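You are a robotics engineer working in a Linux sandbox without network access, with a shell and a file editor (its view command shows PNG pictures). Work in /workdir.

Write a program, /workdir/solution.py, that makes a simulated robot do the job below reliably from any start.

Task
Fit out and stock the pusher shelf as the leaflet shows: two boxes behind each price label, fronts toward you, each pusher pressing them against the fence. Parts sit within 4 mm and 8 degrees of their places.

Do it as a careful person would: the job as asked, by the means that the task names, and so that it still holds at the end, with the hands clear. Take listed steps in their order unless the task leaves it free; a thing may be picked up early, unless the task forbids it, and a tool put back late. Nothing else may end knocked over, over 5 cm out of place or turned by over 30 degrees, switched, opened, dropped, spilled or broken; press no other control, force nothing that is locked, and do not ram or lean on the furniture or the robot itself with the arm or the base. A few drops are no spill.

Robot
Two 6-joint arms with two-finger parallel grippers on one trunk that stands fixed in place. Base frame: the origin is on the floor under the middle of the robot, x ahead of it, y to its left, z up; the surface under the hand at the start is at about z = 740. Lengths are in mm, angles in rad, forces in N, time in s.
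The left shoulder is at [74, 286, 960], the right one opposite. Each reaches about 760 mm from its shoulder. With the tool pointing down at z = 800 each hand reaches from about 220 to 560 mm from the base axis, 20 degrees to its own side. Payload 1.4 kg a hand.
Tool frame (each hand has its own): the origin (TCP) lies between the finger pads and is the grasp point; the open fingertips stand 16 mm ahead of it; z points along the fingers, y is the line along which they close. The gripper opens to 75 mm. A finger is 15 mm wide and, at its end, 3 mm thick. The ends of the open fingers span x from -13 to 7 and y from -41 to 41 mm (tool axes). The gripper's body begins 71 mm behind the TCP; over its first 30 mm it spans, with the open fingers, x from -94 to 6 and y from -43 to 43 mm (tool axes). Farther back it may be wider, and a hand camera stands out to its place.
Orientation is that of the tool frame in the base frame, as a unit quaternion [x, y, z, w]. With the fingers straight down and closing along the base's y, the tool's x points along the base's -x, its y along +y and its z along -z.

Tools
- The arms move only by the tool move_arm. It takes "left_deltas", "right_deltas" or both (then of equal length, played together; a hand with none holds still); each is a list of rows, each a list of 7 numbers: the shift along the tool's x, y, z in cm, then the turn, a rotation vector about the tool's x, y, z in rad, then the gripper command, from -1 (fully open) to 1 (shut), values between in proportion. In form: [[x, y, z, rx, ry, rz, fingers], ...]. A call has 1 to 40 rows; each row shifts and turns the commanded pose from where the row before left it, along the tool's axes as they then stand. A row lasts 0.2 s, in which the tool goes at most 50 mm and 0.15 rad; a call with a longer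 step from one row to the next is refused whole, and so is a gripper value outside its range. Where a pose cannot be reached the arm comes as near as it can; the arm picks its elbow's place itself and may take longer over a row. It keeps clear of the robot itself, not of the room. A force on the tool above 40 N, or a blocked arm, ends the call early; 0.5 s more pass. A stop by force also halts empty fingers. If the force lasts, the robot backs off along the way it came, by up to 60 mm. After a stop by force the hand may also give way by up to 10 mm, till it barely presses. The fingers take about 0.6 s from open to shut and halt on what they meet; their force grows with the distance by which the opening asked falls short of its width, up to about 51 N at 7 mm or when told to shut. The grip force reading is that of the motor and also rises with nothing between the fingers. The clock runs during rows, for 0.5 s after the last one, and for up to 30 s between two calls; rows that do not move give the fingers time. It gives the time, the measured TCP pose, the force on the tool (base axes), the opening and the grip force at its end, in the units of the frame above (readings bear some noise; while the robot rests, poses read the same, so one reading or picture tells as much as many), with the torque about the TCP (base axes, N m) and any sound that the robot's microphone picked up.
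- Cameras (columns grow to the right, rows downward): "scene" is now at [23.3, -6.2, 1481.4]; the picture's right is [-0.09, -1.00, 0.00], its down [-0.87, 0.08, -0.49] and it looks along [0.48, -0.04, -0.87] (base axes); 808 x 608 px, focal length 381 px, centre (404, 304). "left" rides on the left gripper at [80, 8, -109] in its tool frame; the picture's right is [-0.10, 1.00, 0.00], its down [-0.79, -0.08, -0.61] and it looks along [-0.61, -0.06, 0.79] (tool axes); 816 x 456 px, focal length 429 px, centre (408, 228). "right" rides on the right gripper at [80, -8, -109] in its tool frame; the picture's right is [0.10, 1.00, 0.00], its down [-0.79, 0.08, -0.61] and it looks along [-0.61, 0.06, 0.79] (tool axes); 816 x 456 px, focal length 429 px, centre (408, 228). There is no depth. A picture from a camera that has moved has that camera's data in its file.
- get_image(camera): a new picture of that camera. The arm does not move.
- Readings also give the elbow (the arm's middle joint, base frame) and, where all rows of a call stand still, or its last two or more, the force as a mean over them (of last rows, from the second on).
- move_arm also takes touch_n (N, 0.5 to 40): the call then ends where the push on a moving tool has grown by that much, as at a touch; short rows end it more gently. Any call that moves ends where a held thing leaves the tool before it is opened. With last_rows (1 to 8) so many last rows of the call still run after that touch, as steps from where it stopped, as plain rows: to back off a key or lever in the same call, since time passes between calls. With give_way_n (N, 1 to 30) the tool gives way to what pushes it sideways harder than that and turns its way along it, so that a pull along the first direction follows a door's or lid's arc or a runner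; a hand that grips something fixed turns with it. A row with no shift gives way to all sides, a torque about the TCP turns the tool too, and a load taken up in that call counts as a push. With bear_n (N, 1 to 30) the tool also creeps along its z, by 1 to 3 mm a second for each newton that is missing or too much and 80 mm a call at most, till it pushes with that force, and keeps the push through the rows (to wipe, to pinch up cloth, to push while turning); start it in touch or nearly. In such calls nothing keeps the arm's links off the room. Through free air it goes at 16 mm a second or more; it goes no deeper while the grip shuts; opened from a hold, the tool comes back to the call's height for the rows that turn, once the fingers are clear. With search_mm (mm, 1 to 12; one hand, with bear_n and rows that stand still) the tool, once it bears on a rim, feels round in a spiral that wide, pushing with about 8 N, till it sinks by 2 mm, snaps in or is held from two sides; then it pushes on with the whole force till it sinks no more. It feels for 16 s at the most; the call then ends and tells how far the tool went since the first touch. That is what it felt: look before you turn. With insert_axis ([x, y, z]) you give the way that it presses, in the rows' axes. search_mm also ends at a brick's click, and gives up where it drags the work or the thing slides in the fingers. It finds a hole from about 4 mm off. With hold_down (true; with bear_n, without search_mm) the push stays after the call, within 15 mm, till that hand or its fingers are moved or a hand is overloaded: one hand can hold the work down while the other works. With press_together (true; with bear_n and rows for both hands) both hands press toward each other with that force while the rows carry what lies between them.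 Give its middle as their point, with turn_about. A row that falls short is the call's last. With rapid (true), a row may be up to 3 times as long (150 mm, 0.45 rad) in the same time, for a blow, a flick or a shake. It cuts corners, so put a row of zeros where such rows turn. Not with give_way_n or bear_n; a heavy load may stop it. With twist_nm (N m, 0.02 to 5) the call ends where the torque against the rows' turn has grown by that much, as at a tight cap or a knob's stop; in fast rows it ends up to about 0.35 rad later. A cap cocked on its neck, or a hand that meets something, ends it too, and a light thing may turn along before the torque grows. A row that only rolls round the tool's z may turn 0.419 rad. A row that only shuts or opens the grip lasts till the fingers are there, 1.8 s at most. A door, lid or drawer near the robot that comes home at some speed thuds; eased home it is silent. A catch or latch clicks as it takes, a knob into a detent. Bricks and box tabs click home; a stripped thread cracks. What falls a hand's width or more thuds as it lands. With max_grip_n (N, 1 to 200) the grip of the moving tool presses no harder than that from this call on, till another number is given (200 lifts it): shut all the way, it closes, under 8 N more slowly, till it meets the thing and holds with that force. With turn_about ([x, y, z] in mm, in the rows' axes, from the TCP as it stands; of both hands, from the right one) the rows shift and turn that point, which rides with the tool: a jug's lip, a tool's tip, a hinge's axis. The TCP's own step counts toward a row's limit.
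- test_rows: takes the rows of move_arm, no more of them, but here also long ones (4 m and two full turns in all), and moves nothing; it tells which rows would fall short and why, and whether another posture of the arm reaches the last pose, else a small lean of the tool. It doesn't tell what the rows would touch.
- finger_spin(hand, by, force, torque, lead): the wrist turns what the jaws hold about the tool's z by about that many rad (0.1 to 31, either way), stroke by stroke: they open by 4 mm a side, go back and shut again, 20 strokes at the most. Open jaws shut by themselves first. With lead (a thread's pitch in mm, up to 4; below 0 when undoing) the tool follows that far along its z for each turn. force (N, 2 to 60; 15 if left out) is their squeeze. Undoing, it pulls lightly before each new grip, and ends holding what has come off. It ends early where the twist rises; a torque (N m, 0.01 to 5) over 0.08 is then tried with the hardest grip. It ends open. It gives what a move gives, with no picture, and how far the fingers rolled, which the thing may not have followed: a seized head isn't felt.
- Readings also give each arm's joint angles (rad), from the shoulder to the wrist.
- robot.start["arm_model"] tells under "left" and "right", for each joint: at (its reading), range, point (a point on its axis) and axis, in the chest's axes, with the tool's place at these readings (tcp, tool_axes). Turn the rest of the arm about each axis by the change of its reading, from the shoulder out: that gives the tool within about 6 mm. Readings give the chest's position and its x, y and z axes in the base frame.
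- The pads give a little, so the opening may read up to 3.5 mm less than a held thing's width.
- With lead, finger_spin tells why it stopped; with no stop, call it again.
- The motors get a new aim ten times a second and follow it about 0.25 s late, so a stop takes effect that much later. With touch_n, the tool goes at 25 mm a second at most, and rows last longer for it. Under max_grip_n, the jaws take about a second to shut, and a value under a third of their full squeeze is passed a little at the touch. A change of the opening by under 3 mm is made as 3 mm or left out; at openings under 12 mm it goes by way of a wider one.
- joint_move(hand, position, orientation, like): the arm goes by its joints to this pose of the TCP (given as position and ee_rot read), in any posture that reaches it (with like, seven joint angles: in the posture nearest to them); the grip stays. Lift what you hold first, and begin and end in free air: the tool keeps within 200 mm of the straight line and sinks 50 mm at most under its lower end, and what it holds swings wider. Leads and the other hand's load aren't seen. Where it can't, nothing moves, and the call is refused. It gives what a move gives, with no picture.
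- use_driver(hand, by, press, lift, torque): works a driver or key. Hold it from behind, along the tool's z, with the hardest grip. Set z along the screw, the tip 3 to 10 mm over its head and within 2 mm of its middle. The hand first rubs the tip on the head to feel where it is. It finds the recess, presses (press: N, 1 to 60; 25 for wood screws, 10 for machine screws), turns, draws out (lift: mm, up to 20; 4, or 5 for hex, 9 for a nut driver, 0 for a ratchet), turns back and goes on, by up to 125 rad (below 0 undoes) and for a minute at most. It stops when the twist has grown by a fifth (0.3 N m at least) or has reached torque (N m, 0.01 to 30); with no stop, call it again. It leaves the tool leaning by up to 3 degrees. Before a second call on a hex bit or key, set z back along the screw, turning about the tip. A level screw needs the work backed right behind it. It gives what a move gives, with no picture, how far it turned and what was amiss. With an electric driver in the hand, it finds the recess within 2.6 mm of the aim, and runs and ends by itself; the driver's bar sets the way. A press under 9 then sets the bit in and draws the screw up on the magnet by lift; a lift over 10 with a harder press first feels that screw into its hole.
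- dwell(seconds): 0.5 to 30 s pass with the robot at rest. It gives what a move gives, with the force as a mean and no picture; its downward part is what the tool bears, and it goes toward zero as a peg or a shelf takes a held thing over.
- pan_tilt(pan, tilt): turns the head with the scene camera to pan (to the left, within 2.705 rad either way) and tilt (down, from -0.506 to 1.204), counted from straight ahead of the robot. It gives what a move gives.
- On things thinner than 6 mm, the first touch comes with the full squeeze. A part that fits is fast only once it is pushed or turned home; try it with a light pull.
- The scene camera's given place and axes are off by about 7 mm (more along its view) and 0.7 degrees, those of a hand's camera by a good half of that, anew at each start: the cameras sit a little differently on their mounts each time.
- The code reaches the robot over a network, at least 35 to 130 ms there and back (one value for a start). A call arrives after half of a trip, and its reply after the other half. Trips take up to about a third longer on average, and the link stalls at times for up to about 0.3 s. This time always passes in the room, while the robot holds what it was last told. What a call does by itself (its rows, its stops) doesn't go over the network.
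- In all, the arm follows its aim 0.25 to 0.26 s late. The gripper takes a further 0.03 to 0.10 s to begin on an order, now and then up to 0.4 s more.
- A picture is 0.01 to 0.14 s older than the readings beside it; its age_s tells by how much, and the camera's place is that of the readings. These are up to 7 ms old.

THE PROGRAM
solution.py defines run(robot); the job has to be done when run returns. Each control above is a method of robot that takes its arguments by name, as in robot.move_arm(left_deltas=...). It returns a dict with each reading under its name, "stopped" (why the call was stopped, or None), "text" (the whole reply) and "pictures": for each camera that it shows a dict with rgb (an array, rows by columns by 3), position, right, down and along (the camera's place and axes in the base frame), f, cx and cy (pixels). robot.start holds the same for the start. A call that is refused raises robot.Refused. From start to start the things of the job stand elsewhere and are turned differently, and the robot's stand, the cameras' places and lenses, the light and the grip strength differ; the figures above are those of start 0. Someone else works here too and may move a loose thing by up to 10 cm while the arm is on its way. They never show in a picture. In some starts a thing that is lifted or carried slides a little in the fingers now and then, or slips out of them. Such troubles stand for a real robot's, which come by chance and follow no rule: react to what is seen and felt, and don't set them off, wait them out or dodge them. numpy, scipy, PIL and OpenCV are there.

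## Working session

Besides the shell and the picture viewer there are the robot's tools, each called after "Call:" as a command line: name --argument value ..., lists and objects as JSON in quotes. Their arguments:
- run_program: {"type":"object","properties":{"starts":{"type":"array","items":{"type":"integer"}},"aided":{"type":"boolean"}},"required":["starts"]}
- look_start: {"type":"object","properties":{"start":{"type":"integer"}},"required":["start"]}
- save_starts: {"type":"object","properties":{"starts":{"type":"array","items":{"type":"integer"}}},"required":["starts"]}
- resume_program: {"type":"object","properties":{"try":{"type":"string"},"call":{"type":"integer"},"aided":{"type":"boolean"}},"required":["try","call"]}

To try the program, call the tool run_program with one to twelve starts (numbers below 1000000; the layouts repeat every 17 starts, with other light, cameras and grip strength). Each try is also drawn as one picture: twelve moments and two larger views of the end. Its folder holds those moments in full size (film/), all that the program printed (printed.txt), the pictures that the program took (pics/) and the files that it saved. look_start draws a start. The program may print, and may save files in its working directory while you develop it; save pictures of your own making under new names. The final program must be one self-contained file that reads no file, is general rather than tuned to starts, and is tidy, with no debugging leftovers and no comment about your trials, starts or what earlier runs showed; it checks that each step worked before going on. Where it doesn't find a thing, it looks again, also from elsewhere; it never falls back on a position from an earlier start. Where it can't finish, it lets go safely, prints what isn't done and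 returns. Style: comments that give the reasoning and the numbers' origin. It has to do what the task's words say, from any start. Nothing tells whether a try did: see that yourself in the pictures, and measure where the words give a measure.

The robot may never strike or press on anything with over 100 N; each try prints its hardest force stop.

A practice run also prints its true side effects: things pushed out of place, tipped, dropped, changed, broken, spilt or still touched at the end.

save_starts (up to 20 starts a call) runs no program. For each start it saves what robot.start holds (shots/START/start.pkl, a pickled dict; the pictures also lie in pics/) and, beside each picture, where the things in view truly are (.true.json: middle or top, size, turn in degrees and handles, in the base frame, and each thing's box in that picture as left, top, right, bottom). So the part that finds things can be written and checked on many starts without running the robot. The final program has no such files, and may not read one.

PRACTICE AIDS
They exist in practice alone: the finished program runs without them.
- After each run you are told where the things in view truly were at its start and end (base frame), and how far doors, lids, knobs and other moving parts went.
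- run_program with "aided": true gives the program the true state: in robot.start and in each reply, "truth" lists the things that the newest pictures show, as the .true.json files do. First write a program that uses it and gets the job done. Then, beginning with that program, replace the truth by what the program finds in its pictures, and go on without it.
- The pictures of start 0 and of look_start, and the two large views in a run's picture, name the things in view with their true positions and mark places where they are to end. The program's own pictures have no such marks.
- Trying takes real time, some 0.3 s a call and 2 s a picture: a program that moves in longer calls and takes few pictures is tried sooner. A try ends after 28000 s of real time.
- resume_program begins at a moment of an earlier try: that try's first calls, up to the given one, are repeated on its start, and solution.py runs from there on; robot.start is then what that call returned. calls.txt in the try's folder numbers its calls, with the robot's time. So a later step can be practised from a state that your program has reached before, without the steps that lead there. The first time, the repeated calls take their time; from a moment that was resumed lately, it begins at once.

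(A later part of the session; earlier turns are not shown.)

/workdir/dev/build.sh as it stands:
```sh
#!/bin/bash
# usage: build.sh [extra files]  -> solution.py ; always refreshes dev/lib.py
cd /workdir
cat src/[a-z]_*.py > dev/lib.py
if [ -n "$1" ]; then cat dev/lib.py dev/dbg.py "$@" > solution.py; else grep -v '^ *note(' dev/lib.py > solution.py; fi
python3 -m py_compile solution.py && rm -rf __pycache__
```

Call:
run_program --starts '[2,4,8,9,12,15,3,14]' --aided true

```text
start 2: the program ran to its end; ended at 249 s after 102 calls; force stops 0; side effects: none; picture: runs/036_start2/film.png
truly, at the start (base frame, mm): shelf divider middle [433.0, -164.0, 773.0], turned -87.0 degrees; shelf divider middle [300.0, -256.0, 773.0], turned -102.0 degrees; shelf divider middle [502.0, -287.0, 773.0], turned -92.0 degrees; shelf divider middle [508.0, -402.0, 773.0], turned -114.0 degrees; front fence middle [296.0, 124.0, 763.0], turned -87.0 degrees; rose soap box middle [269.0, 379.0, 781.0], turned -89.0 degrees; rose soap box middle [441.0, 330.0, 781.0], turned -83.0 degrees; tea soap box middle [359.0, 316.0, 781.0], turned -88.0 degrees; tea soap box middle [553.0, 352.0, 781.0], turned -92.0 degrees; plaster box middle [362.0, 482.0, 785.0], turned -91.0 degrees; plaster box middle [485.0, 474.0, 785.0], turned -94.0 degrees; price strip middle [235.0, -26.0, 755.0], turned -89.0 degrees; left pusher middle [406.0, 150.0, 788.0], slid to -0.0 (shut 0.0, open 135.0); right pusher middle [406.0, -76.0, 788.0], slid to -0.0 (shut 0.0, open 135.0); middle pusher middle [406.0, 24.0, 788.0], slid to -0.0 (shut 0.0, open 135.0)
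truly, at the end (base frame, mm): shelf divider middle [433.0, -164.0, 773.0], turned -87.0 degrees; shelf divider middle [300.0, -256.0, 773.0], turned -102.0 degrees; shelf divider middle [502.0, -287.0, 773.0], turned -92.0 degrees; shelf divider middle [508.0, -402.0, 773.0], turned -114.0 degrees; front fence middle [296.0, 124.0, 763.0], turned -87.0 degrees; rose soap box middle [269.0, 379.0, 781.0], turned -89.0 degrees; rose soap box middle [441.0, 330.0, 781.0], turned -83.0 degrees; tea soap box middle [359.0, 316.0, 781.0], turned -88.0 degrees; tea soap box middle [553.0, 352.0, 781.0], turned -92.0 degrees; plaster box middle [362.0, 482.0, 785.0], turned -91.0 degrees; plaster box middle [485.0, 474.0, 785.0], turned -94.0 degrees; price strip middle [235.0, -26.0, 755.0], turned -89.0 degrees; left pusher middle [406.0, 150.0, 788.0], slid to -0.0 (shut 0.0, open 135.0)
truly, parts that move: left pusher slides from 0 (shut) to 135 (open) mm: -0 at the start, -0 to -0 on the way, -0 at the end; right pusher slides from 0 (shut) to 135 (open) mm: -0 at the start, -0 to -0 on the way, -0 at the end; middle pusher slides from 0 (shut) to 135 (open) mm: -0 at the start, -0 to -0 on the way, -0 at the end
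lay: nowhere
lay: nowhere
lay: nowhere
lay: nowhere
lay: nowhere

start 4: the program ran to its end; ended at 413 s after 215 calls; force stops 0; side effects: none; picture: runs/036_start4/film.png
truly, at the start (base frame, mm): shelf divider middle [497.0, -237.0, 773.0], turned -86.0 degrees; shelf divider middle [379.0, -295.0, 773.0], turned -85.0 degrees; shelf divider middle [375.0, -359.0, 773.0], turned -76.0 degrees; shelf divider middle [570.0, -402.0, 773.0], turned -102.0 degrees; front fence middle [356.0, -29.0, 763.0], turned -86.0 degrees; rose soap box middle [310.0, 300.0, 781.0], turned -89.0 degrees; rose soap box middle [507.0, 260.0, 781.0], turned -97.0 degrees; tea soap box middle [429.0, 261.0, 781.0], turned -77.0 degrees; tea soap box middle [601.0, 355.0, 781.0], turned -77.0 degrees; plaster box middle [436.0, 406.0, 785.0], turned -96.0 degrees; plaster box middle [518.0, 384.0, 785.0], turned -62.0 degrees; price strip middle [288.0, 6.0, 755.0], turned -94.0 degrees; left pusher middle [456.0, 100.0, 788.0], slid to -0.0 (shut 0.0, open 135.0); right pusher middle [456.0, -126.0, 788.0], slid to -0.0 (shut 0.0, open 135.0); middle pusher middle [456.0, -26.0, 788.0], slid to -0.0 (shut 0.0, open 135.0); leaflet middle [763.0, 36.0, 873.0], turned -91.0 degrees
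truly, at the end (base frame, mm): shelf divider middle [497.0, -237.0, 773.0], turned -86.0 degrees; shelf divider middle [379.0, -295.0, 773.0], turned -85.0 degrees; shelf divider middle [375.0, -359.0, 773.0], turned -76.0 degrees; shelf divider middle [570.0, -402.0, 773.0], turned -102.0 degrees; front fence middle [356.0, -29.0, 763.0], turned -86.0 degrees; rose soap box middle [310.0, 300.0, 781.0], turned -89.0 degrees; rose soap box middle [507.0, 260.0, 781.0], turned -97.0 degrees; tea soap box middle [429.0, 261.0, 781.0], turned -77.0 degrees; tea soap box middle [601.0, 355.0, 781.0], turned -77.0 degrees; plaster box middle [365.0, 441.0, 785.0], turned -159.0 degrees; plaster box middle [462.0, 465.0, 785.0], turned -167.0 degrees; price strip middle [288.0, 6.0, 755.0], turned -94.0 degrees; left pusher middle [456.0, 100.0, 788.0], slid to -0.0 (shut 0.0, open 135.0); middle pusher middle [456.0, -26.0, 788.0], slid to -0.0 (shut 0.0, open 135.0)
truly, parts that move: left pusher slides from 0 (shut) to 135 (open) mm: -0 at the start, -0 to -0 on the way, -0 at the end; right pusher slides from 0 (shut) to 135 (open) mm: -0 at the start, -0 to -0 on the way, -0 at the end; middle pusher slides from 0 (shut) to 135 (open) mm: -0 at the start, -0 to -0 on the way, -0 at the end
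lay: nowhere
laid plaster back up [344. 494.  20.]
   142 1 [90]
   157 0 []
lay: nowhere
lay: nowhere
laid plaster front up [ 470.  396. -167.]
   199 1 [90]
   215 0 []

start 8: the program ran to its end; ended at 562 s after 338 calls; force stops 0; side effects: none; picture: runs/036_start8/film.png
truly, at the start (base frame, mm): shelf divider middle [410.0, -288.0, 773.0], turned -76.0 degrees; shelf divider middle [415.0, -355.0, 773.0], turned -83.0 degrees; shelf divider middle [385.0, -421.0, 773.0], turned -95.0 degrees; shelf divider middle [524.0, -506.0, 773.0], turned -95.0 degrees; front fence middle [311.0, -70.0, 763.0], turned -95.0 degrees; rose soap box middle [269.0, 175.0, 781.0], turned 18.0 degrees; rose soap box middle [439.0, 220.0, 781.0], turned -82.0 degrees; tea soap box middle [370.0, 235.0, 781.0], turned -88.0 degrees; tea soap box middle [552.0, 225.0, 781.0], turned 29.0 degrees; plaster box middle [297.0, 292.0, 785.0], turned -67.0 degrees; plaster box middle [531.0, 331.0, 785.0], turned 66.0 degrees; price strip middle [263.0, -75.0, 755.0], turned -92.0 degrees; right pusher middle [406.0, -176.0, 788.0], slid to -0.0 (shut 0.0, open 135.0); left pusher middle [406.0, 50.0, 788.0], slid to -0.0 (shut 0.0, open 135.0); middle pusher middle [406.0, -76.0, 788.0], slid to -0.0 (shut 0.0, open 135.0)
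truly, at the end (base frame, mm): shelf divider middle [410.0, -288.0, 773.0], turned -76.0 degrees; shelf divider middle [415.0, -355.0, 773.0], turned -83.0 degrees; shelf divider middle [385.0, -421.0, 773.0], turned -95.0 degrees; shelf divider middle [524.0, -506.0, 773.0], turned -95.0 degrees; front fence middle [311.0, -70.0, 763.0], turned -95.0 degrees; rose soap box middle [280.0, 147.0, 781.0], turned 17.0 degrees; rose soap box middle [645.0, 367.0, 761.0], turned -10.0 degrees; tea soap box middle [485.0, 463.0, 761.0], turned 17.0 degrees; tea soap box middle [408.0, 289.0, 761.0], turned 8.0 degrees; plaster box middle [297.0, 292.0, 785.0], turned -67.0 degrees; plaster box middle [650.0, 240.0, 760.0], turned 5.0 degrees; price strip middle [263.0, -75.0, 755.0], turned -92.0 degrees; right pusher middle [406.0, -176.0, 788.0], slid to -0.0 (shut 0.0, open 135.0)
truly, parts that move: right pusher slides from 0 (shut) to 135 (open) mm: -0 at the start, -0 to -0 on the way, -0 at the end; left pusher slides from 0 (shut) to 135 (open) mm: -0 at the start, -0 to -0 on the way, -0 at the end; middle pusher slides from 0 (shut) to 135 (open) mm: -0 at the start, -0 to -0 on the way, -0 at the end
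laid tea front up [449. 492.   8.]
   131 1 [90]
   148 1 [90]
up: no room to stand the fallen tea box up
laid rose back up [637. 358. 173.]
   189 1 [90, 90]
up: no room to stand the fallen rose box up
   196 1 [90, 90]
up: no room to stand the fallen rose box up
laid tea front up [405. 310.   6.]
   235 2 [90, 90, 90]
up: no room to stand the fallen tea box up
   242 2 [90, 90, 90]
up: no room to stand the fallen tea box up
laid plaster front up [272. 418.  87.]
   276 1 [90, 90, 90, 90]
   292 0 [90, 90, 90]
laid plaster front up [648. 262.  -3.]
   331 1 [90, 90, 90, 90]
up: no room to stand the fallen plaster box up
   338 1 [90, 90, 90, 90]
up: no room to stand the fallen plaster box up

start 9: the program ran to its end; ended at 534 s after 299 calls; force stops 0; side effects: none; picture: runs/036_start9/film.png
truly, at the start (base frame, mm): shelf divider middle [435.0, -228.0, 773.0], turned -98.0 degrees; shelf divider middle [441.0, -289.0, 773.0], turned -91.0 degrees; shelf divider middle [342.0, -354.0, 773.0], turned -99.0 degrees; shelf divider middle [450.0, -465.0, 773.0], turned -122.0 degrees; front fence middle [316.0, -29.0, 763.0], turned -90.0 degrees; rose soap box middle [271.0, 301.0, 781.0], turned -94.0 degrees; rose soap box middle [443.0, 293.0, 781.0], turned 120.0 degrees; tea soap box middle [346.0, 292.0, 781.0], turned 94.0 degrees; tea soap box middle [600.0, 311.0, 781.0], turned -75.0 degrees; plaster box middle [290.0, 445.0, 785.0], turned -90.0 degrees; plaster box middle [571.0, 448.0, 785.0], turned -55.0 degrees; price strip middle [239.0, -61.0, 755.0], turned 86.0 degrees; right pusher middle [406.0, -126.0, 788.0], slid to -0.0 (shut 0.0, open 135.0); middle pusher middle [406.0, -26.0, 788.0], slid to -0.0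 (shut 0.0, open 135.0); left pusher middle [406.0, 100.0, 788.0], slid to -0.0 (shut 0.0, open 135.0)
truly, at the end (base frame, mm): shelf divider middle [435.0, -228.0, 773.0], turned -98.0 degrees; shelf divider middle [441.0, -289.0, 773.0], turned -91.0 degrees; shelf divider middle [342.0, -354.0, 773.0], turned -99.0 degrees; shelf divider middle [450.0, -465.0, 773.0], turned -122.0 degrees; front fence middle [316.0, -29.0, 763.0], turned -90.0 degrees; rose soap box middle [404.0, 443.0, 761.0], turned -80.0 degrees; rose soap box middle [443.0, 293.0, 781.0], turned 120.0 degrees; tea soap box middle [285.0, 273.0, 781.0], turned 165.0 degrees; tea soap box middle [600.0, 311.0, 781.0], turned -75.0 degrees; plaster box middle [290.0, 445.0, 785.0], turned -90.0 degrees; plaster box middle [543.0, 479.0, 760.0], turned 27.0 degrees; price strip middle [239.0, -61.0, 755.0], turned 86.0 degrees; left pusher middle [406.0, 100.0, 788.0], slid to -0.0 (shut 0.0, open 135.0); middle pusher middle [406.0, -26.0, 788.0], slid to -0.0 (shut 0.0, open 135.0)
truly, parts that move: right pusher slides from 0 (shut) to 135 (open) mm: -0 at the start, -0 to -0 on the way, -0 at the end; middle pusher slides from 0 (shut) to 135 (open) mm: -0 at the start, -0 to -0 on the way, -0 at the end; left pusher slides from 0 (shut) to 135 (open) mm: -0 at the start, -0 to -0 on the way, -0 at the end
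lay: the rose is not where it was
laid plaster front up [548. 506.  16.]
   141 1 [90]
up: no room to stand the fallen plaster box up
   148 1 [90]
up: no room to stand the fallen plaster box up
laid rose back up [391. 444.  99.]
   184 1 [90, 90]
up: no room to stand the fallen rose box up
   191 1 [90, 90]
up: no room to stand the fallen rose box up
laid tea front up [289. 241. 114.]
   226 1 [90, 90, 90]
   246 0 [90]
laid tea back up [312. 345. -21.]
   283 1 [90, 90, 90]
   299 0 [90, 90]

start 12: the program ran to its end; ended at 363 s after 170 calls; force stops 0; side effects: none; picture: runs/036_start12/film.png
truly, at the start (base frame, mm): shelf divider middle [379.0, -240.0, 773.0], turned -78.0 degrees; shelf divider middle [392.0, -305.0, 773.0], turned -83.0 degrees; shelf divider middle [460.0, -363.0, 773.0], turned -88.0 degrees; shelf divider middle [344.0, -434.0, 773.0], turned -76.0 degrees; front fence middle [319.0, 3.0, 763.0], turned -90.0 degrees; rose soap box middle [262.0, 284.0, 781.0], turned -72.0 degrees; rose soap box middle [444.0, 269.0, 781.0], turned -84.0 degrees; tea soap box middle [368.0, 297.0, 781.0], turned -97.0 degrees; tea soap box middle [560.0, 371.0, 781.0], turned 115.0 degrees; plaster box middle [295.0, 451.0, 785.0], turned -110.0 degrees; plaster box middle [394.0, 449.0, 785.0], turned 26.0 degrees; price strip middle [260.0, 17.0, 755.0], turned 79.0 degrees; right pusher middle [406.0, -126.0, 788.0], slid to -0.0 (shut 0.0, open 135.0); left pusher middle [406.0, 100.0, 788.0], slid to -0.0 (shut 0.0, open 135.0); middle pusher middle [406.0, -26.0, 788.0], slid to -0.0 (shut 0.0, open 135.0)
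truly, at the end (base frame, mm): shelf divider middle [379.0, -240.0, 773.0], turned -78.0 degrees; shelf divider middle [392.0, -305.0, 773.0], turned -83.0 degrees; shelf divider middle [460.0, -363.0, 773.0], turned -88.0 degrees; shelf divider middle [344.0, -434.0, 773.0], turned -76.0 degrees; front fence middle [319.0, 3.0, 763.0], turned -90.0 degrees; rose soap box middle [262.0, 284.0, 781.0], turned -72.0 degrees; rose soap box middle [444.0, 269.0, 781.0], turned -84.0 degrees; tea soap box middle [368.0, 297.0, 781.0], turned -97.0 degrees; tea soap box middle [567.0, 386.0, 781.0], turned 34.0 degrees; plaster box middle [295.0, 451.0, 785.0], turned -110.0 degrees; plaster box middle [394.0, 449.0, 785.0], turned 26.0 degrees; price strip middle [260.0, 17.0, 755.0], turned 79.0 degrees
truly, parts that move: right pusher slides from 0 (shut) to 135 (open) mm: -0 at the start, -0 to -0 on the way, -0 at the end; left pusher slides from 0 (shut) to 135 (open) mm: -0 at the start, -0 to -0 on the way, -0 at the end; middle pusher slides from 0 (shut) to 135 (open) mm: -0 at the start, -0 to -0 on the way, -0 at the end
lay: nowhere
lay: nowhere
laid tea front up [534. 442.  40.]
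   145 1 [90]
   163 0 []
lay: nowhere
lay: nowhere

start 15: the program ran to its end; ended at 528 s after 285 calls; force stops 0; side effects: none; picture: runs/036_start15/film.png
truly, at the start (base frame, mm): shelf divider middle [444.0, -190.0, 773.0], turned -85.0 degrees; shelf divider middle [494.0, -260.0, 773.0], turned -94.0 degrees; shelf divider middle [338.0, -315.0, 773.0], turned -89.0 degrees; shelf divider middle [311.0, -392.0, 773.0], turned -99.0 degrees; front fence middle [313.0, 114.0, 763.0], turned -90.0 degrees; rose soap box middle [247.0, 232.0, 781.0], turned -92.0 degrees; rose soap box middle [472.0, 341.0, 781.0], turned -84.0 degrees; tea soap box middle [376.0, 320.0, 781.0], turned 103.0 degrees; tea soap box middle [558.0, 330.0, 781.0], turned -67.0 degrees; plaster box middle [322.0, 474.0, 785.0], turned 159.0 degrees; plaster box middle [483.0, 505.0, 785.0], turned -101.0 degrees; price strip middle [267.0, -121.0, 755.0], turned 87.0 degrees; right pusher middle [406.0, -76.0, 788.0], slid to -0.0 (shut 0.0, open 135.0); middle pusher middle [406.0, 24.0, 788.0], slid to -0.0 (shut 0.0, open 135.0); left pusher middle [406.0, 150.0, 788.0], slid to -0.0 (shut 0.0, open 135.0)
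truly, at the end (base frame, mm): shelf divider middle [444.0, -190.0, 773.0], turned -85.0 degrees; shelf divider middle [494.0, -260.0, 773.0], turned -94.0 degrees; shelf divider middle [338.0, -315.0, 773.0], turned -89.0 degrees; shelf divider middle [311.0, -392.0, 773.0], turned -99.0 degrees; front fence middle [313.0, 114.0, 763.0], turned -90.0 degrees; rose soap box middle [247.0, 232.0, 781.0], turned -92.0 degrees; rose soap box middle [472.0, 341.0, 781.0], turned -84.0 degrees; tea soap box middle [376.0, 320.0, 781.0], turned 103.0 degrees; tea soap box middle [599.0, 332.0, 761.0], turned 9.0 degrees; plaster box middle [335.0, 435.0, 785.0], turned -75.0 degrees; plaster box middle [518.0, 482.0, 785.0], turned -130.0 degrees; price strip middle [267.0, -121.0, 755.0], turned 87.0 degrees; left pusher middle [406.0, 150.0, 788.0], slid to -0.0 (shut 0.0, open 135.0); middle pusher middle [406.0, 24.0, 788.0], slid to -0.0 (shut 0.0, open 135.0); leaflet middle [777.0, 5.0, 873.0], turned -85.0 degrees
truly, parts that move: right pusher slides from 0 (shut) to 135 (open) mm: -0 at the start, -0 to -0 on the way, -0 at the end; middle pusher slides from 0 (shut) to 135 (open) mm: -0 at the start, -0 to -0 on the way, -0 at the end; left pusher slides from 0 (shut) to 135 (open) mm: -0 at the start, -0 to -0 on the way, -0 at the end
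lay: nowhere
laid plaster back up [300. 441. 108.]
   126 1 [90]
   145 0 []
lay: nowhere
laid plaster back up [502. 525.  43.]
   187 1 [90]
   207 0 []
laid tea front up [602. 366.   6.]
   245 1 [90]
up: the way leads out of reach
   264 1 [90]
   282 1 [90]
up: no room to stand the fallen tea box up

start 3: the program ran to its end; ended at 584 s after 304 calls; force stops 0; side effects: none; picture: runs/036_start3/film.png
truly, at the start (base frame, mm): shelf divider middle [545.0, -296.0, 773.0], turned -85.0 degrees; shelf divider middle [365.0, -318.0, 773.0], turned -98.0 degrees; shelf divider middle [412.0, -394.0, 773.0], turned -86.0 degrees; shelf divider middle [379.0, -481.0, 773.0], turned -80.0 degrees; front fence middle [351.0, -8.0, 763.0], turned -89.0 degrees; rose soap box middle [329.0, 241.0, 781.0], turned -94.0 degrees; rose soap box middle [525.0, 220.0, 781.0], turned -95.0 degrees; tea soap box middle [418.0, 240.0, 781.0], turned -114.0 degrees; tea soap box middle [657.0, 222.0, 781.0], turned -121.0 degrees; plaster box middle [411.0, 422.0, 785.0], turned -75.0 degrees; plaster box middle [530.0, 347.0, 785.0], turned 21.0 degrees; price strip middle [268.0, 162.0, 755.0], turned 90.0 degrees; middle pusher middle [456.0, -76.0, 788.0], slid to -0.0 (shut 0.0, open 135.0); right pusher middle [456.0, -176.0, 788.0], slid to -0.0 (shut 0.0, open 135.0); left pusher middle [456.0, 50.0, 788.0], slid to -0.0 (shut 0.0, open 135.0)
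truly, at the end (base frame, mm): shelf divider middle [545.0, -296.0, 773.0], turned -85.0 degrees; shelf divider middle [365.0, -318.0, 773.0], turned -98.0 degrees; shelf divider middle [412.0, -394.0, 773.0], turned -86.0 degrees; shelf divider middle [379.0, -481.0, 773.0], turned -80.0 degrees; front fence middle [351.0, -8.0, 763.0], turned -89.0 degrees; rose soap box middle [329.0, 241.0, 781.0], turned -94.0 degrees; rose soap box middle [503.0, 454.0, 781.0], turned 25.0 degrees; tea soap box middle [447.0, 216.0, 781.0], turned 174.0 degrees; tea soap box middle [657.0, 222.0, 781.0], turned -121.0 degrees; plaster box middle [411.0, 422.0, 785.0], turned -75.0 degrees; plaster box middle [621.0, 381.0, 760.0], turned 15.0 degrees; price strip middle [268.0, 162.0, 755.0], turned 90.0 degrees
truly, parts that move: middle pusher slides from 0 (shut) to 135 (open) mm: -0 at the start, -0 to -0 on the way, -0 at the end; right pusher slides from 0 (shut) to 135 (open) mm: -0 at the start, -0 to -0 on the way, -0 at the end; left pusher slides from 0 (shut) to 135 (open) mm: -0 at the start, -0 to -0 on the way, -0 at the end
laid plaster back up [ 632.  366. -155.]
   126 1 [90]
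up: no room to stand the fallen plaster box up
   133 1 [90]
up: no room to stand the fallen plaster box up
laid rose front up [479. 516.  22.]
   171 1 [90, 90]
   190 0 [90]
laid tea front up [486. 216. 139.]
   224 1 [90, 90]
   243 0 [90]
laid tea back up [446. 282.  -5.]
   280 1 [90, 90]
   298 0 [90]
lay: nowhere

start 14: the program ran to its end; ended at 341 s after 175 calls; force stops 0; side effects: none; picture: runs/036_start14/film.png
truly, at the start (base frame, mm): shelf divider middle [436.0, -138.0, 773.0], turned -87.0 degrees; shelf divider middle [428.0, -197.0, 773.0], turned -76.0 degrees; shelf divider middle [395.0, -262.0, 773.0], turned -94.0 degrees; shelf divider middle [448.0, -340.0, 773.0], turned -114.0 degrees; front fence middle [367.0, 89.0, 763.0], turned -94.0 degrees; rose soap box middle [356.0, 361.0, 781.0], turned -95.0 degrees; rose soap box middle [497.0, 391.0, 781.0], turned -86.0 degrees; tea soap box middle [420.0, 367.0, 781.0], turned -90.0 degrees; tea soap box middle [663.0, 441.0, 781.0], turned 104.0 degrees; plaster box middle [420.0, 527.0, 785.0], turned 150.0 degrees; plaster box middle [519.0, 520.0, 785.0], turned -117.0 degrees; price strip middle [286.0, 44.0, 755.0], turned 91.0 degrees; right pusher middle [456.0, -26.0, 788.0], slid to -0.0 (shut 0.0, open 135.0); middle pusher middle [456.0, 74.0, 788.0], slid to -0.0 (shut 0.0, open 135.0); left pusher middle [456.0, 200.0, 788.0], slid to -0.0 (shut 0.0, open 135.0)
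truly, at the end (base frame, mm): shelf divider middle [436.0, -138.0, 773.0], turned -87.0 degrees; shelf divider middle [428.0, -197.0, 773.0], turned -76.0 degrees; shelf divider middle [395.0, -262.0, 773.0], turned -94.0 degrees; shelf divider middle [448.0, -340.0, 773.0], turned -114.0 degrees; front fence middle [367.0, 89.0, 763.0], turned -94.0 degrees; rose soap box middle [356.0, 361.0, 781.0], turned -95.0 degrees; rose soap box middle [497.0, 391.0, 781.0], turned -86.0 degrees; tea soap box middle [420.0, 367.0, 781.0], turned -90.0 degrees; tea soap box middle [663.0, 441.0, 781.0], turned 104.0 degrees; plaster box middle [580.0, 397.0, 785.0], turned -164.0 degrees; plaster box middle [519.0, 520.0, 785.0], turned -117.0 degrees; price strip middle [286.0, 44.0, 755.0], turned 91.0 degrees; left pusher middle [456.0, 200.0, 788.0], slid to -0.0 (shut 0.0, open 135.0)
truly, parts that move: right pusher slides from 0 (shut) to 135 (open) mm: -0 at the start, -0 to -0 on the way, -0 at the end; middle pusher slides from 0 (shut) to 135 (open) mm: -0 at the start, -0 to -0 on the way, -0 at the end; left pusher slides from 0 (shut) to 135 (open) mm: -0 at the start, -0 to -0 on the way, -0 at the end
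lay: nowhere
laid plaster front up [ 581.  354. -170.]
   132 1 [90]
   167 0 []
lay: nowhere
lay: nowhere
lay: nowhere
```

```bash
cd /workdir && dev/bak.sh r036 && cat src/a_geometry.py && sed -n 296,306p src/g_job.py
```

```text
"""Fit out and stock the pusher shelf.

The leaflet's steps: four dividers, the fence, the price strip, the pushers back until they lock,
a first row of boxes, a second row, and the pushers let forward against the boxes.

The parts fit with about 1 mm of play while the arms' readings are off by up to 10 mm and
6 degrees, so everything rests on matching the edges of known shapes in the pictures. The shelf
is the reference: each arm learns its own errors from looks at it.
Lengths are in mm. A pose is a 4x4 matrix; a twist is a shift followed by a rotation vector.
"""
import collections
import contextlib
import copy
import functools
import itertools

import cv2
import numpy as np
from scipy.ndimage import binary_erosion, gaussian_filter, maximum_filter
from scipy.spatial import ConvexHull
from scipy.spatial.transform import Rotation

DEG = np.pi / 180
TABLE = 740.0                                   # height of the table top
SIDE = {"left": 1, "right": -1}


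# ------------------------------------------------------------------ poses

def pose(p=(0, 0, 0), R=np.eye(3)):
    p, R = np.asarray(p, float), np.asarray(R, float)
    T = np.zeros(np.broadcast_shapes(p.shape[:-1], R.shape[:-2]) + (4, 4))
    T[..., :3, :3], T[..., :3, 3], T[..., 3, 3] = R, p, 1
    return T


def shift(x=0, y=0, z=0):
    return pose(np.stack(np.broadcast_arrays(x, y, z), -1))


def turn(axis, angle):
    """Rotation about x, y or z (0, 1, 2); the angle may be an array."""
    T = pose(np.zeros(np.shape(angle) + (3,)))
    i, j = (axis + 1) % 3, (axis + 2) % 3
    T[..., i, i] = T[..., j, j] = np.cos(angle)
    T[..., j, i], T[..., i, j] = np.sin(angle), -np.sin(angle)
    return T


def inv(T):
    R = np.swapaxes(T[..., :3, :3], -1, -2)
    return pose(-(R @ T[..., :3, 3:])[..., 0], R)


def put(T, points):
    return points @ T[:3, :3].T + T[:3, 3]


def put_all(poses, points):
    return points @ np.swapaxes(poses[..., :3, :3], -1, -2) + poses[..., None, :3, 3]


def in_parts(function, poses):
    """A function's values for many poses, worked out a few hundred at a time to save memory."""
    return np.concatenate([function(part) for part in np.array_split(poses, len(poses) // 500 + 1)])


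def twist(v):
    return pose(v[:3], Rotation.from_rotvec(v[3:]).as_matrix())


def untwist(T):
    return np.r_[T[:3, 3], Rotation.from_matrix(T[:3, :3]).as_rotvec()]


def blend(A, B, share):
    return A @ twist(untwist(inv(A) @ B) * share)


def spread(mm, degrees):
    """Covariance of a twist from its standard deviations."""
    return np.diag(np.r_[np.broadcast_to(mm, 3), np.broadcast_to(degrees, 3) * DEG] ** 2)


def standing(x, y, yaw, z=TABLE):
    return shift(x, y, z) @ turn(2, yaw)


def yaw_of(T):
    return np.arctan2(T[..., 1, 0], T[..., 0, 0])


DOWN = turn(1, np.pi)                           # fingers down, closing along y


# ------------------------------------------------------------------ arm kinematics
# Link lengths and ranges are those of robot.start["arm_model"], without its locked third joint.

Q_LOW = np.array([-2.58, -1.535, 0.24, -1.535, 0.035, -2.059])   # the elbow is straight at 0.24
Q_HIGH = np.array([3.01, 2.059, 3.054, 1.535, 3.106, 2.059])
UPPER_ARM, FOREARM, ELBOW_BEND = 264.0, np.hypot(245, 60), np.arctan2(60, 245)
WRIST_DROP = 74.0
TCP = np.array([44.0, 0, 166.3])                # from the wrist's last two axes, in tool axes


def links(side, q):
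    """Poses of shoulder, elbow, wrist and tool for the joint angles q."""
    q = np.moveaxis(np.asarray(q, float), -1, 0)
    shoulder = shift(60, 300 * side, 960) @ turn(2, -side * q[0]) @ shift(x=20) @ turn(1, q[1])
    elbow = shoulder @ shift(z=UPPER_ARM) @ turn(1, q[2] - np.pi / 2)
    wrist = elbow @ shift(245, 0, 60) @ turn(1, q[3] - np.pi / 2)
    tool = (wrist @ shift(z=-WRIST_DROP) @ turn(0, side * (q[4] - np.pi / 2))
            @ turn(2, side * q[5]) @ DOWN @ shift(*TCP))
    return shoulder, elbow, wrist, tool


def solve_joints(side, T):
    """Joint angles for tool poses, elbow up. Out of reach the elbow falls below its range."""
    w = (T @ np.r_[-TCP, 1])[..., :3] - [60, 300 * side, 960]
    swing = np.arctan2(w[..., 1], w[..., 0])
    M = turn(2, -swing) @ T @ DOWN
    pitch = np.arctan2(M[..., 0, 2], M[..., 2, 2])
    r = np.hypot(w[..., 0], w[..., 1]) - 20 + WRIST_DROP * np.sin(pitch)
    z = w[..., 2] + WRIST_DROP * np.cos(pitch)
    d = np.hypot(r, z)
    inner = np.clip((UPPER_ARM ** 2 + FOREARM ** 2 - d * d) / (2 * UPPER_ARM * FOREARM), -1, 1)
    bend = np.pi - np.arccos(inner)
    lift = np.arctan2(r, z) - np.arctan2(FOREARM * np.sin(bend), UPPER_ARM + FOREARM * np.cos(bend))
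    elbow = bend + ELBOW_BEND - np.maximum(d - UPPER_ARM - FOREARM, 0) / 100
    return np.stack([-side * swing, lift, elbow, pitch + np.pi - lift - elbow,
                     np.pi / 2 - side * np.arcsin(np.clip(M[..., 1, 2], -1, 1)),
                     side * np.arctan2(M[..., 1, 0], M[..., 1, 1])], -1)


def joint_room(q):
    """Angle left to the nearest joint limit. A nearly straight elbow steers badly."""
    room = np.minimum(q - Q_LOW, Q_HIGH - q)
    return np.minimum(room.min(-1), room[..., 2] - 0.25)


def gravity_torques(side, q, load):
    """Torques (N m) on the joints from estimated link masses and the load (kg) in the fingers."""
    shoulder, elbow, wrist, tool = links(side, q)
    s, e, w, t = (T[..., :3, 3] for T in (shoulder, elbow, wrist, tool))
    hand = (tool @ [-40, 0, -110, 1])[..., :3]
    masses = [(1.2, (s + e) / 2), (1.0, (e + w) / 2), (0.4, w), (0.9, hand), (load, t)]
    pivot = (wrist @ [0, 0, -WRIST_DROP, 1])[..., :3]
    joints = [(s, shoulder[..., :3, 1]), (e, shoulder[..., :3, 1]), (w, shoulder[..., :3, 1]),
              (pivot, side * wrist[..., :3, 0])]
    torques = np.zeros(np.shape(q))
    for k, (point, axis) in enumerate(joints):
        lever = sum(m * (c - point) for m, c in masses[min(k, 3):])
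        torques[..., k + 1] = 9.81e-3 * (lever[..., 0] * axis[..., 1] - lever[..., 1] * axis[..., 0])
    return torques
            self.glide(arm, at(along, aside, min(rim - 15, -1)), step=5)
            note("peck", along, aside, entry.ends().ravel())
            if entry.entered()[0]:
                break
            odds[np.abs(asides - entry.ends()[0, 1]) < 1.1] *= 0.2
            strays.append(entry.ends()[0, 1] - aside)
            arm.relax()
        check(entry.entered()[0], f"the {kind} did not find its way in")
        # The end stays pressed down meanwhile, or it climbs the wall that it is pushed against.
        # If it stops short of where the seat should end, it may only have stuck.
        along, aside, _ = entry.ends()[0]
```

```bash
cd /workdir && cat src/c_vision.py; dev/build.sh; python3 dev/lint.py; wc solution.py
```

```text
# ------------------------------------------------------------------ matching edges in pictures

def sample(image, uv):
    """An image's values at an array of pixel places."""
    flat = uv.reshape(-1, 2).astype(np.float32)
    grid = np.resize(flat, (len(flat) // 1024 + 1, 1024, 2))    # remap limits its map's sides
    found = cv2.remap(image, grid, None, cv2.INTER_CUBIC, borderMode=cv2.BORDER_REPLICATE)
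    return found.reshape(-1, image.shape[2])[:len(flat)].reshape(uv.shape[:-1] + image.shape[2:])


class View:
    """A picture, its camera's pose T with covariance C, and a mask of what the robot hides."""

    def __init__(self, picture):
        self.rgb = picture["rgb"]
        self.image = cv2.GaussianBlur(self.rgb.astype(np.float32), (0, 0), 0.6)
        self.f, self.centre = picture["f"], np.array([picture["cx"], picture["cy"]]) - 0.5
        u, _, v = np.linalg.svd(np.array([picture[k] for k in ("right", "down", "along")]).T)
        self.given = pose(picture["position"], u @ v)
        self.T, self.C = self.given, spread(6, 0.6)
        self.size = np.array(self.rgb.shape[1::-1])
        self.hidden = np.zeros(self.rgb.shape[:2], bool)

    def halved(self):
        half = copy.copy(self)
        half.image = cv2.resize(self.image, None, fx=0.5, fy=0.5, interpolation=cv2.INTER_AREA)
        half.f, half.centre, half.size = self.f / 2, self.centre / 2 - 0.25, self.size // 2
        half.hidden = self.hidden[::2, ::2].copy()
        return half

    def pixels(self, points):
        P = put(inv(self.T), points)
        return self.centre + self.f * P[..., :2] / np.maximum(P[..., 2:], 1)

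    def rays(self, uv):
        return np.c_[(uv - self.centre) / self.f, np.ones(len(uv))] @ self.T[:3, :3].T

    def on_level(self, uv, z):
        rays = self.rays(uv)
        return self.T[:3, 3] + rays * ((z - self.T[2, 3]) / np.minimum(rays[:, 2:], -1e-3))

    def shows(self, uv):
        ok = (uv > 4).all(-1) & (uv < self.size - 5).all(-1)
        ok[ok] = ~self.hidden[uv[ok][:, 1].astype(int), uv[ok][:, 0].astype(int)]
        return ok

    def cover(self, solids, margin=0):
        """Mask of the pixels that convex solids (corners in base axes) cover."""
        mask = np.zeros(self.hidden.shape, np.uint8)
        for corners in solids:
            P = put(inv(self.T), corners)
            front, back = P[P[:, 2] >= 8], P[P[:, 2] < 8]
            if len(front):
                share = (front[:, None, 2:] - 8) / (front[:, None, 2:] - back[:, 2:])
                P = np.vstack([front, (front[:, None] + share * (back - front[:, None])).reshape(-1, 3)])
                uv = self.centre + self.f * P[:, :2] / P[:, 2:]
                cv2.fillConvexPoly(mask, cv2.convexHull(uv.round().astype(np.int32)), 1)
        return cv2.dilate(mask, np.ones((2 * margin + 1,) * 2)) > 0

    def cast(self, uv, things):
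        """Depth, surface normal and surface number of what each pixel shows."""
        rays = self.rays(uv)
        depth, normal, surface = np.full(len(uv), 1e5), np.zeros((len(uv), 3)), np.full(len(uv), -1)
        for k, thing in enumerate(things):
            R = thing.T[:3, :3]
            d, face = thing.shape.hit((self.T[:3, 3] - thing.T[:3, 3]) @ R, rays @ R)
            m = d < depth
            depth[m], normal[m] = d[m], thing.shape.planes[face[m], :3] @ R.T
            surface[m] = 2 * k + thing.shape.tint[face[m]]
        return depth, normal, surface

    def edges(self, thing, things, gap=6):
        """Points on the visible edges of a thing: edge number, place in the thing's axes,
        pixel, and the edge's normal in the picture (pointing outward on the outline)."""
        A, B = (thing.shape.corners[thing.shape.edges[:, k]] for k in (0, 1))
        M = inv(self.T) @ thing.T
        scale = self.f / np.maximum(put(M, (A + B) / 2)[:, 2], 100)
        count = np.clip(np.linalg.norm(B - A, axis=1) * scale / gap + 0.5, 0, 200).astype(int)
        edge = np.repeat(np.arange(len(count)), count)
        share = (np.arange(len(edge)) - np.repeat(np.cumsum(count) - count, count) + 0.5) / count[edge]
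        X = A[edge] + (B - A)[edge] * share[:, None]
        P, along = put(M, X), (B - A)[edge] @ M[:3, :3].T
        z = np.maximum(P[:, 2:], 1)
        uv = self.centre + self.f * P[:, :2] / z
        tangent = along[:, :2] - P[:, :2] / z * along[:, 2:]
        length = np.linalg.norm(tangent, axis=1, keepdims=True) + 1e-9
        n = tangent[:, ::-1] * [-1, 1] / length
        ok = (z[:, 0] > 30) & self.shows(uv) & ((length * self.f / z)[:, 0] > 4)
        edge, X, z, uv, n = edge[ok], X[ok], z[ok, 0], uv[ok], n[ok]
        # An edge shows where the rays just beside it meet different surfaces, one of them at it.
        (d1, n1, s1), (d2, n2, s2) = (self.cast(uv + k * n, things) for k in (-0.03, 0.03))
        ok = np.abs(np.minimum(d1, d2) - z) < 0.6 + 0.002 * z
        ok &= (s1 != s2) | ((n1 * n2).sum(1) < 0.95) | (np.abs(d1 - d2) > 4)
        n = n * np.where(d1 > d2, -1, 1)[:, None]
        twins = np.unique(np.c_[uv[ok] / 2, 2 * n[ok] ** 2].round(), axis=0, return_index=True)[1]
        ok = np.nonzero(ok)[0][np.sort(twins)]
        return edge[ok], X[ok], uv[ok], n[ok], np.abs(d1 - d2)[ok] > 1e4

    def steps(self, uv, n, reach):
        """Brightness steps along each normal: their offsets, and strengths from 0 to 1."""
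        k = np.arange(-reach - 1.5, reach + 1.6, 0.5)
        line = uv[:, None] + k[:, None] * n[:, None]
        beside = (n[:, ::-1] * [1, -1])[:, None]
        profile = sum(sample(self.image, line + a * beside) for a in (-3, -1.5, 0, 1.5, 3)) / 5
        # The root evens out light and shade; a change of hue counts more than one of brightness.
        root = 22 * np.sqrt(np.maximum(profile, 1))
        change = root[:, 2:] - root[:, :-2]
        slope = np.hypot(change.mean(2), 2.5 * change.std(2))
        a, b, c = slope[:, :-2], slope[:, 1:-1], slope[:, 2:]
        peak = (b > a) & (b >= c) & (b > 2)         # grain alone gives steps of about 1
        offset = k[2:-2] + 0.25 * peak * (a - c) / np.minimum(a - 2 * b + c, -1e-6)
        return offset, peak * b / (b + 5)

    def edge_field(self, blur):
        """Per pixel, the doubled direction of the brightness slope, saturating with its size."""
        root = np.sqrt(np.maximum(self.image, 0))
        gx, gy = (cv2.Sobel(root, cv2.CV_32F, *order) / 8 for order in ((1, 0), (0, 1)))
        xx, yy, xy = ((a * b).mean(2) for a, b in ((gx, gx), (gy, gy), (gx, gy)))
        field = np.dstack([xx - yy, 2 * xy]) / (xx + yy + 0.2 ** 2)[..., None]
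        field[self.hidden] = 0
        return cv2.GaussianBlur(field, (0, 0), blur)


def doubled(n):
    return np.stack([n[..., 0] ** 2 - n[..., 1] ** 2, 2 * n[..., 0] * n[..., 1]], -1)


def fit(view, used, things, widths=(4, 2.5, 1.5, 1, 0.7), outline_only=False, expected={}):
    """Move the camera and the loose things among `used`, as far as their covariances allow, until
    their edges lie on the picture's. Each round looks for steps within a narrower width (pixels).
    Updates poses and covariances; returns for each thing how well its edges match (0 to 1) and
    how many points of them show. `expected` holds poses to stay near, if not those to start from."""
    free = [view] + [t for t in used if t.C is not None]
    starts, size = [expected.get(b, b.T) for b in free], 6 * len(free)
    prior = np.zeros((size, size))
    for k, b in enumerate(free):
        prior[6 * k:6 * k + 6, 6 * k:6 * k + 6] = np.linalg.inv(b.C + spread(1e-3, 1e-4))
    for width in widths:
        parts = []
        for k, thing in enumerate(used):
            edge, X, uv, n, outline = view.edges(thing, things)
            if outline_only:
                edge, X, uv, n = edge[outline], X[outline], uv[outline], n[outline]
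            M = inv(view.T) @ thing.T
            P = put(M, X)
            slope = view.f / P[:, 2:] * np.c_[n, -(n * P[:, :2]).sum(1) / P[:, 2]]
            J = np.zeros((len(X), size))
            J[:, :6] = -np.c_[slope, np.cross(P, slope)]
            if thing.C is not None:
                at, own = 6 * free.index(thing), slope @ M[:3, :3]
                J[:, at:at + 6] = np.c_[own, np.cross(X, own)]
            # Points on one edge share their errors, so a long edge counts less than its points.
            trust = 1 / (2 + np.bincount(edge)[edge] / 10)
            parts.append((J, uv, n, trust, 2 * k + thing.shape.lengthwise[edge]))
        J, uv, n, trust, group = (np.concatenate(column) for column in zip(*parts))
        offset, strength = view.steps(uv, n, int(2 * width + 2))
        moved = np.concatenate([untwist(inv(T) @ b.T) for T, b in zip(starts, free)])
        x, each = np.zeros(size), np.arange(len(J))
        for _ in range(5):
            match = strength * np.exp(-0.5 * ((offset - (J @ x)[:, None]) / width) ** 2)
            best = match.argmax(1)
            weighted = J.T * (match[each, best] * trust / width ** 2)
            H = weighted @ J + prior
            x = np.linalg.solve(H, weighted @ offset[each, best] - prior @ moved)
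        for k, b in enumerate(free):
            b.T = b.T @ twist(x[6 * k:6 * k + 6])
    C = np.linalg.inv(H)
    for k, b in enumerate(free):
        b.C = C[6 * k:6 * k + 6, 6 * k:6 * k + 6]
    # A thing that lies off along its length still matches on its long edges, so they and the
    # others are rated apart. A group of very few points takes the rating of all.
    sums, counts = (np.bincount(group, w, 2 * len(used)).reshape(-1, 2) for w in (match[each, best], None))
    mean = sums.sum(1) / np.maximum(counts.sum(1), 1)
    return np.sqrt(((sums + 3 * mean[:, None]) / (counts + 3)).prod(1)), counts.sum(1)


def aim_camera(view, used, things, reach, rolls, tries=5):
    """Fit a camera whose pose is too uncertain for `fit` alone: slide the expected edges over the
    picture by up to `reach` pixels at several rolls, and refine the best few places."""
    found = [view.edges(t, things, 12) for t in used]
    X = np.vstack([put(t.T, f[1]) for t, f in zip(used, found)])
    direction = doubled(np.vstack([f[3] for f in found]))
    if len(X) < 10:
        return 0.0
    T0, C0, pad = view.T, view.C, reach + 80
    field = np.pad(view.edge_field(2.5), ((pad, pad), (pad, pad), (0, 0)))
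    depth, places = np.median(put(inv(T0), X)[:, 2]), []
    for roll in rolls:
        view.T = T0 @ turn(2, roll * DEG)
        at = view.pixels(X).round().astype(int).clip(-70, view.size + 70) + pad
        score = sum(field[v - reach:v + reach + 1:3, u - reach:u + reach + 1:3] @ d
                    for (u, v), d in zip(at, direction)).astype(np.float32)
        for j, i in np.argwhere(score == cv2.dilate(score, np.ones((3, 3)))):
            du, dv = (3 * i - reach) / view.f, (3 * j - reach) / view.f
            # The camera is off both in place and in direction; let each explain a part.
            step = np.r_[-0.3 * depth * du, -0.3 * depth * dv, 0, 0.65 * dv, -0.65 * du, 0]
            places.append((score[j, i], view.T @ twist(step)))
    results = []
    for _, T in sorted(places, key=lambda p: -p[0])[:tries]:
        view.T, view.C = T, C0
        match, counts = fit(view, used, things, (5, 3, 2, 1.2, 0.7))
        results.append((match @ counts / max(counts.sum(), len(X)), view.T))
    match, view.T = max(results, key=lambda r: r[0])
    view.C = C0
    return match


def locate(view, thing, things, mm, degrees, tries=3):
    """Find a thing near its pose, within so many mm and degrees on the level: score a grid of
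    poses, and fit the best few. The camera stays. Returns the match and the number of points."""
    T0, camera = thing.T, (view.T, view.C)
    _, X, _, n, _ = view.edges(thing, things, 8)
    if len(X) < 8:
        return 0.0, 0
    pixel = np.median(put(inv(view.T) @ T0, X)[:, 2]) / view.f
    step = max(2 * pixel, mm / 9)
    shifts = np.arange(-mm, mm + 0.1, step)
    angles = np.linspace(-degrees, degrees, 2 * int(degrees * DEG * thing.shape.high[0] / step) + 3) * DEG
    grid = np.meshgrid(shifts, shifts, angles, indexing="ij")
    poses = pose(T0[:3, 3]) @ standing(*grid, 0) @ pose(R=T0[:3, :3])
    uv = view.pixels(put_all(poses, X))
    u, v = np.moveaxis(uv.round().astype(int).clip(0, view.size - 1), -1, 0)
    score = (view.edge_field(0.6 * step / pixel)[v, u] * doubled(n)).sum(-1).mean(-1)
    score -= 0.02 * (grid[0] ** 2 + grid[1] ** 2) / mm ** 2
    peaks = np.flatnonzero(score == maximum_filter(score, 3))
    results = []
    for k in peaks[np.argsort(-score.flat[peaks])[:tries]]:
        thing.T, thing.C = poses.reshape(-1, 4, 4)[k], spread((mm / 2, mm / 2, 0), (0, 0, degrees / 2))
        view.T, view.C = camera
        match, counts = fit(view, [thing], things, (2.5, 1.5, 1, 0.7), expected={thing: T0})
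        results.append((match[0] * min(1, counts[0] * 6 / (len(X) * 8)), counts[0], thing.T))
    view.T, view.C = camera
    match, count, thing.T = max(results, key=lambda r: r[0])
    return match, count


class Likeness:
    """How a thing looks in the fingers as it is taken, to follow it if it slides. It is seen almost
    edge on and printed lines run close to its edges, which would mislead a fit of its shape.
    All poses are in the tool's axes."""

    BLURS = (4, 2, 0.8)
    FREEDOM = np.array([10, 0.5, 10, 0.5 * DEG, 10 * DEG, 0.5 * DEG])     # the pads leave it three ways to go

    def __init__(self, view, seat, shape, grip, opening):
        self.view, self.grip = view, grip
        view.T = seat
        view.hidden = view.cover(hand_solids(opening)[6:8], 4)
        grown = [put(grip, solid + 0.7 * np.sign(solid - solid.mean(0))) for solid in shape.solids]
        uv = 2.0 * np.random.default_rng(0).permutation(np.indices(view.size // 2).T.reshape(-1, 2))
        in_sight = [Thing("held", pose(), shape=Shape(solids)) for solids in (grown, finger_solids(opening))]
        depth, _, surface = view.cast(uv, in_sight)
        on = np.flatnonzero((surface == 0) & view.shows(uv))[:3000]
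        self.points = seat[:3, 3] + view.rays(uv[on]) * depth[on, None]
        self.fields = self.fields_of(view)

    def fields_of(self, view):
        view.hidden = self.view.hidden
        return [view.edge_field(blur) for blur in self.BLURS]

    def seen(self, field, slides, count=None):
        """For each slide, the field at the thing's points, as one vector of unit length."""
        values = sample(field, self.view.pixels(put_all(slides, self.points[:count]))).reshape(len(slides), -1)
        return values / (np.linalg.norm(values, axis=1, keepdims=True) + 1e-6)

    def polish(self, fields, slide):
        """Gauss-Newton steps toward the likest slide near this one. Returns its likeness and it."""
        u, nudges, pull = untwist(slide) / self.FREEDOM, np.tile([0.02, 0.2], 3), 0.06 ** 2
        for old, new in zip(self.fields[1:], fields[1:]):
            wanted = self.seen(old, pose()[None])[0]
            for _ in range(6):
                trials = u + np.vstack([np.zeros(6), np.diag(nudges), -np.diag(nudges)])
                values = self.seen(new, np.array([twist(v * self.FREEDOM) for v in trials]))
                J = (values[1:7] - values[7:]) / (2 * nudges[:, None])
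                u = u + np.linalg.solve(J @ J.T + pull * np.eye(6), 1.3 * J @ (wanted - values[0]) - pull * u)
        return values[0] @ wanted - pull / 2 * u @ u, twist(u * self.FREEDOM)

    def follow(self, view):
        """How alike the thing looks in a later picture (0 to 1), and its pose there."""
        fields, grid = self.fields_of(copy.copy(view)), np.mgrid[-12:13:2, -8:21:2, -44:45:2]
        slides = (shift(grid[0], 0, grid[1]) @ turn(1, grid[2] * DEG)).reshape(-1, 4, 4)
        wanted = self.seen(self.fields[0], pose()[None], 400)[0]
        score = in_parts(lambda part: self.seen(fields[0], part, 400) @ wanted, slides)
        score = score.reshape(grid.shape[1:]) - 0.001 * np.linalg.norm(grid, axis=0)
        peaks = np.flatnonzero(score == maximum_filter(score, 3))
        starts = [pose(), *slides[peaks[np.argsort(-score.flat[peaks])[:2]]]]
        likeness, slide = max((self.polish(fields, start) for start in starts), key=lambda r: r[0])
        return likeness, twist(untwist(slide) * [1, 0, 1, 0, 1, 0]) @ self.grip
never read set()
2154 lines
  2153  14480 110212 solution.py
```

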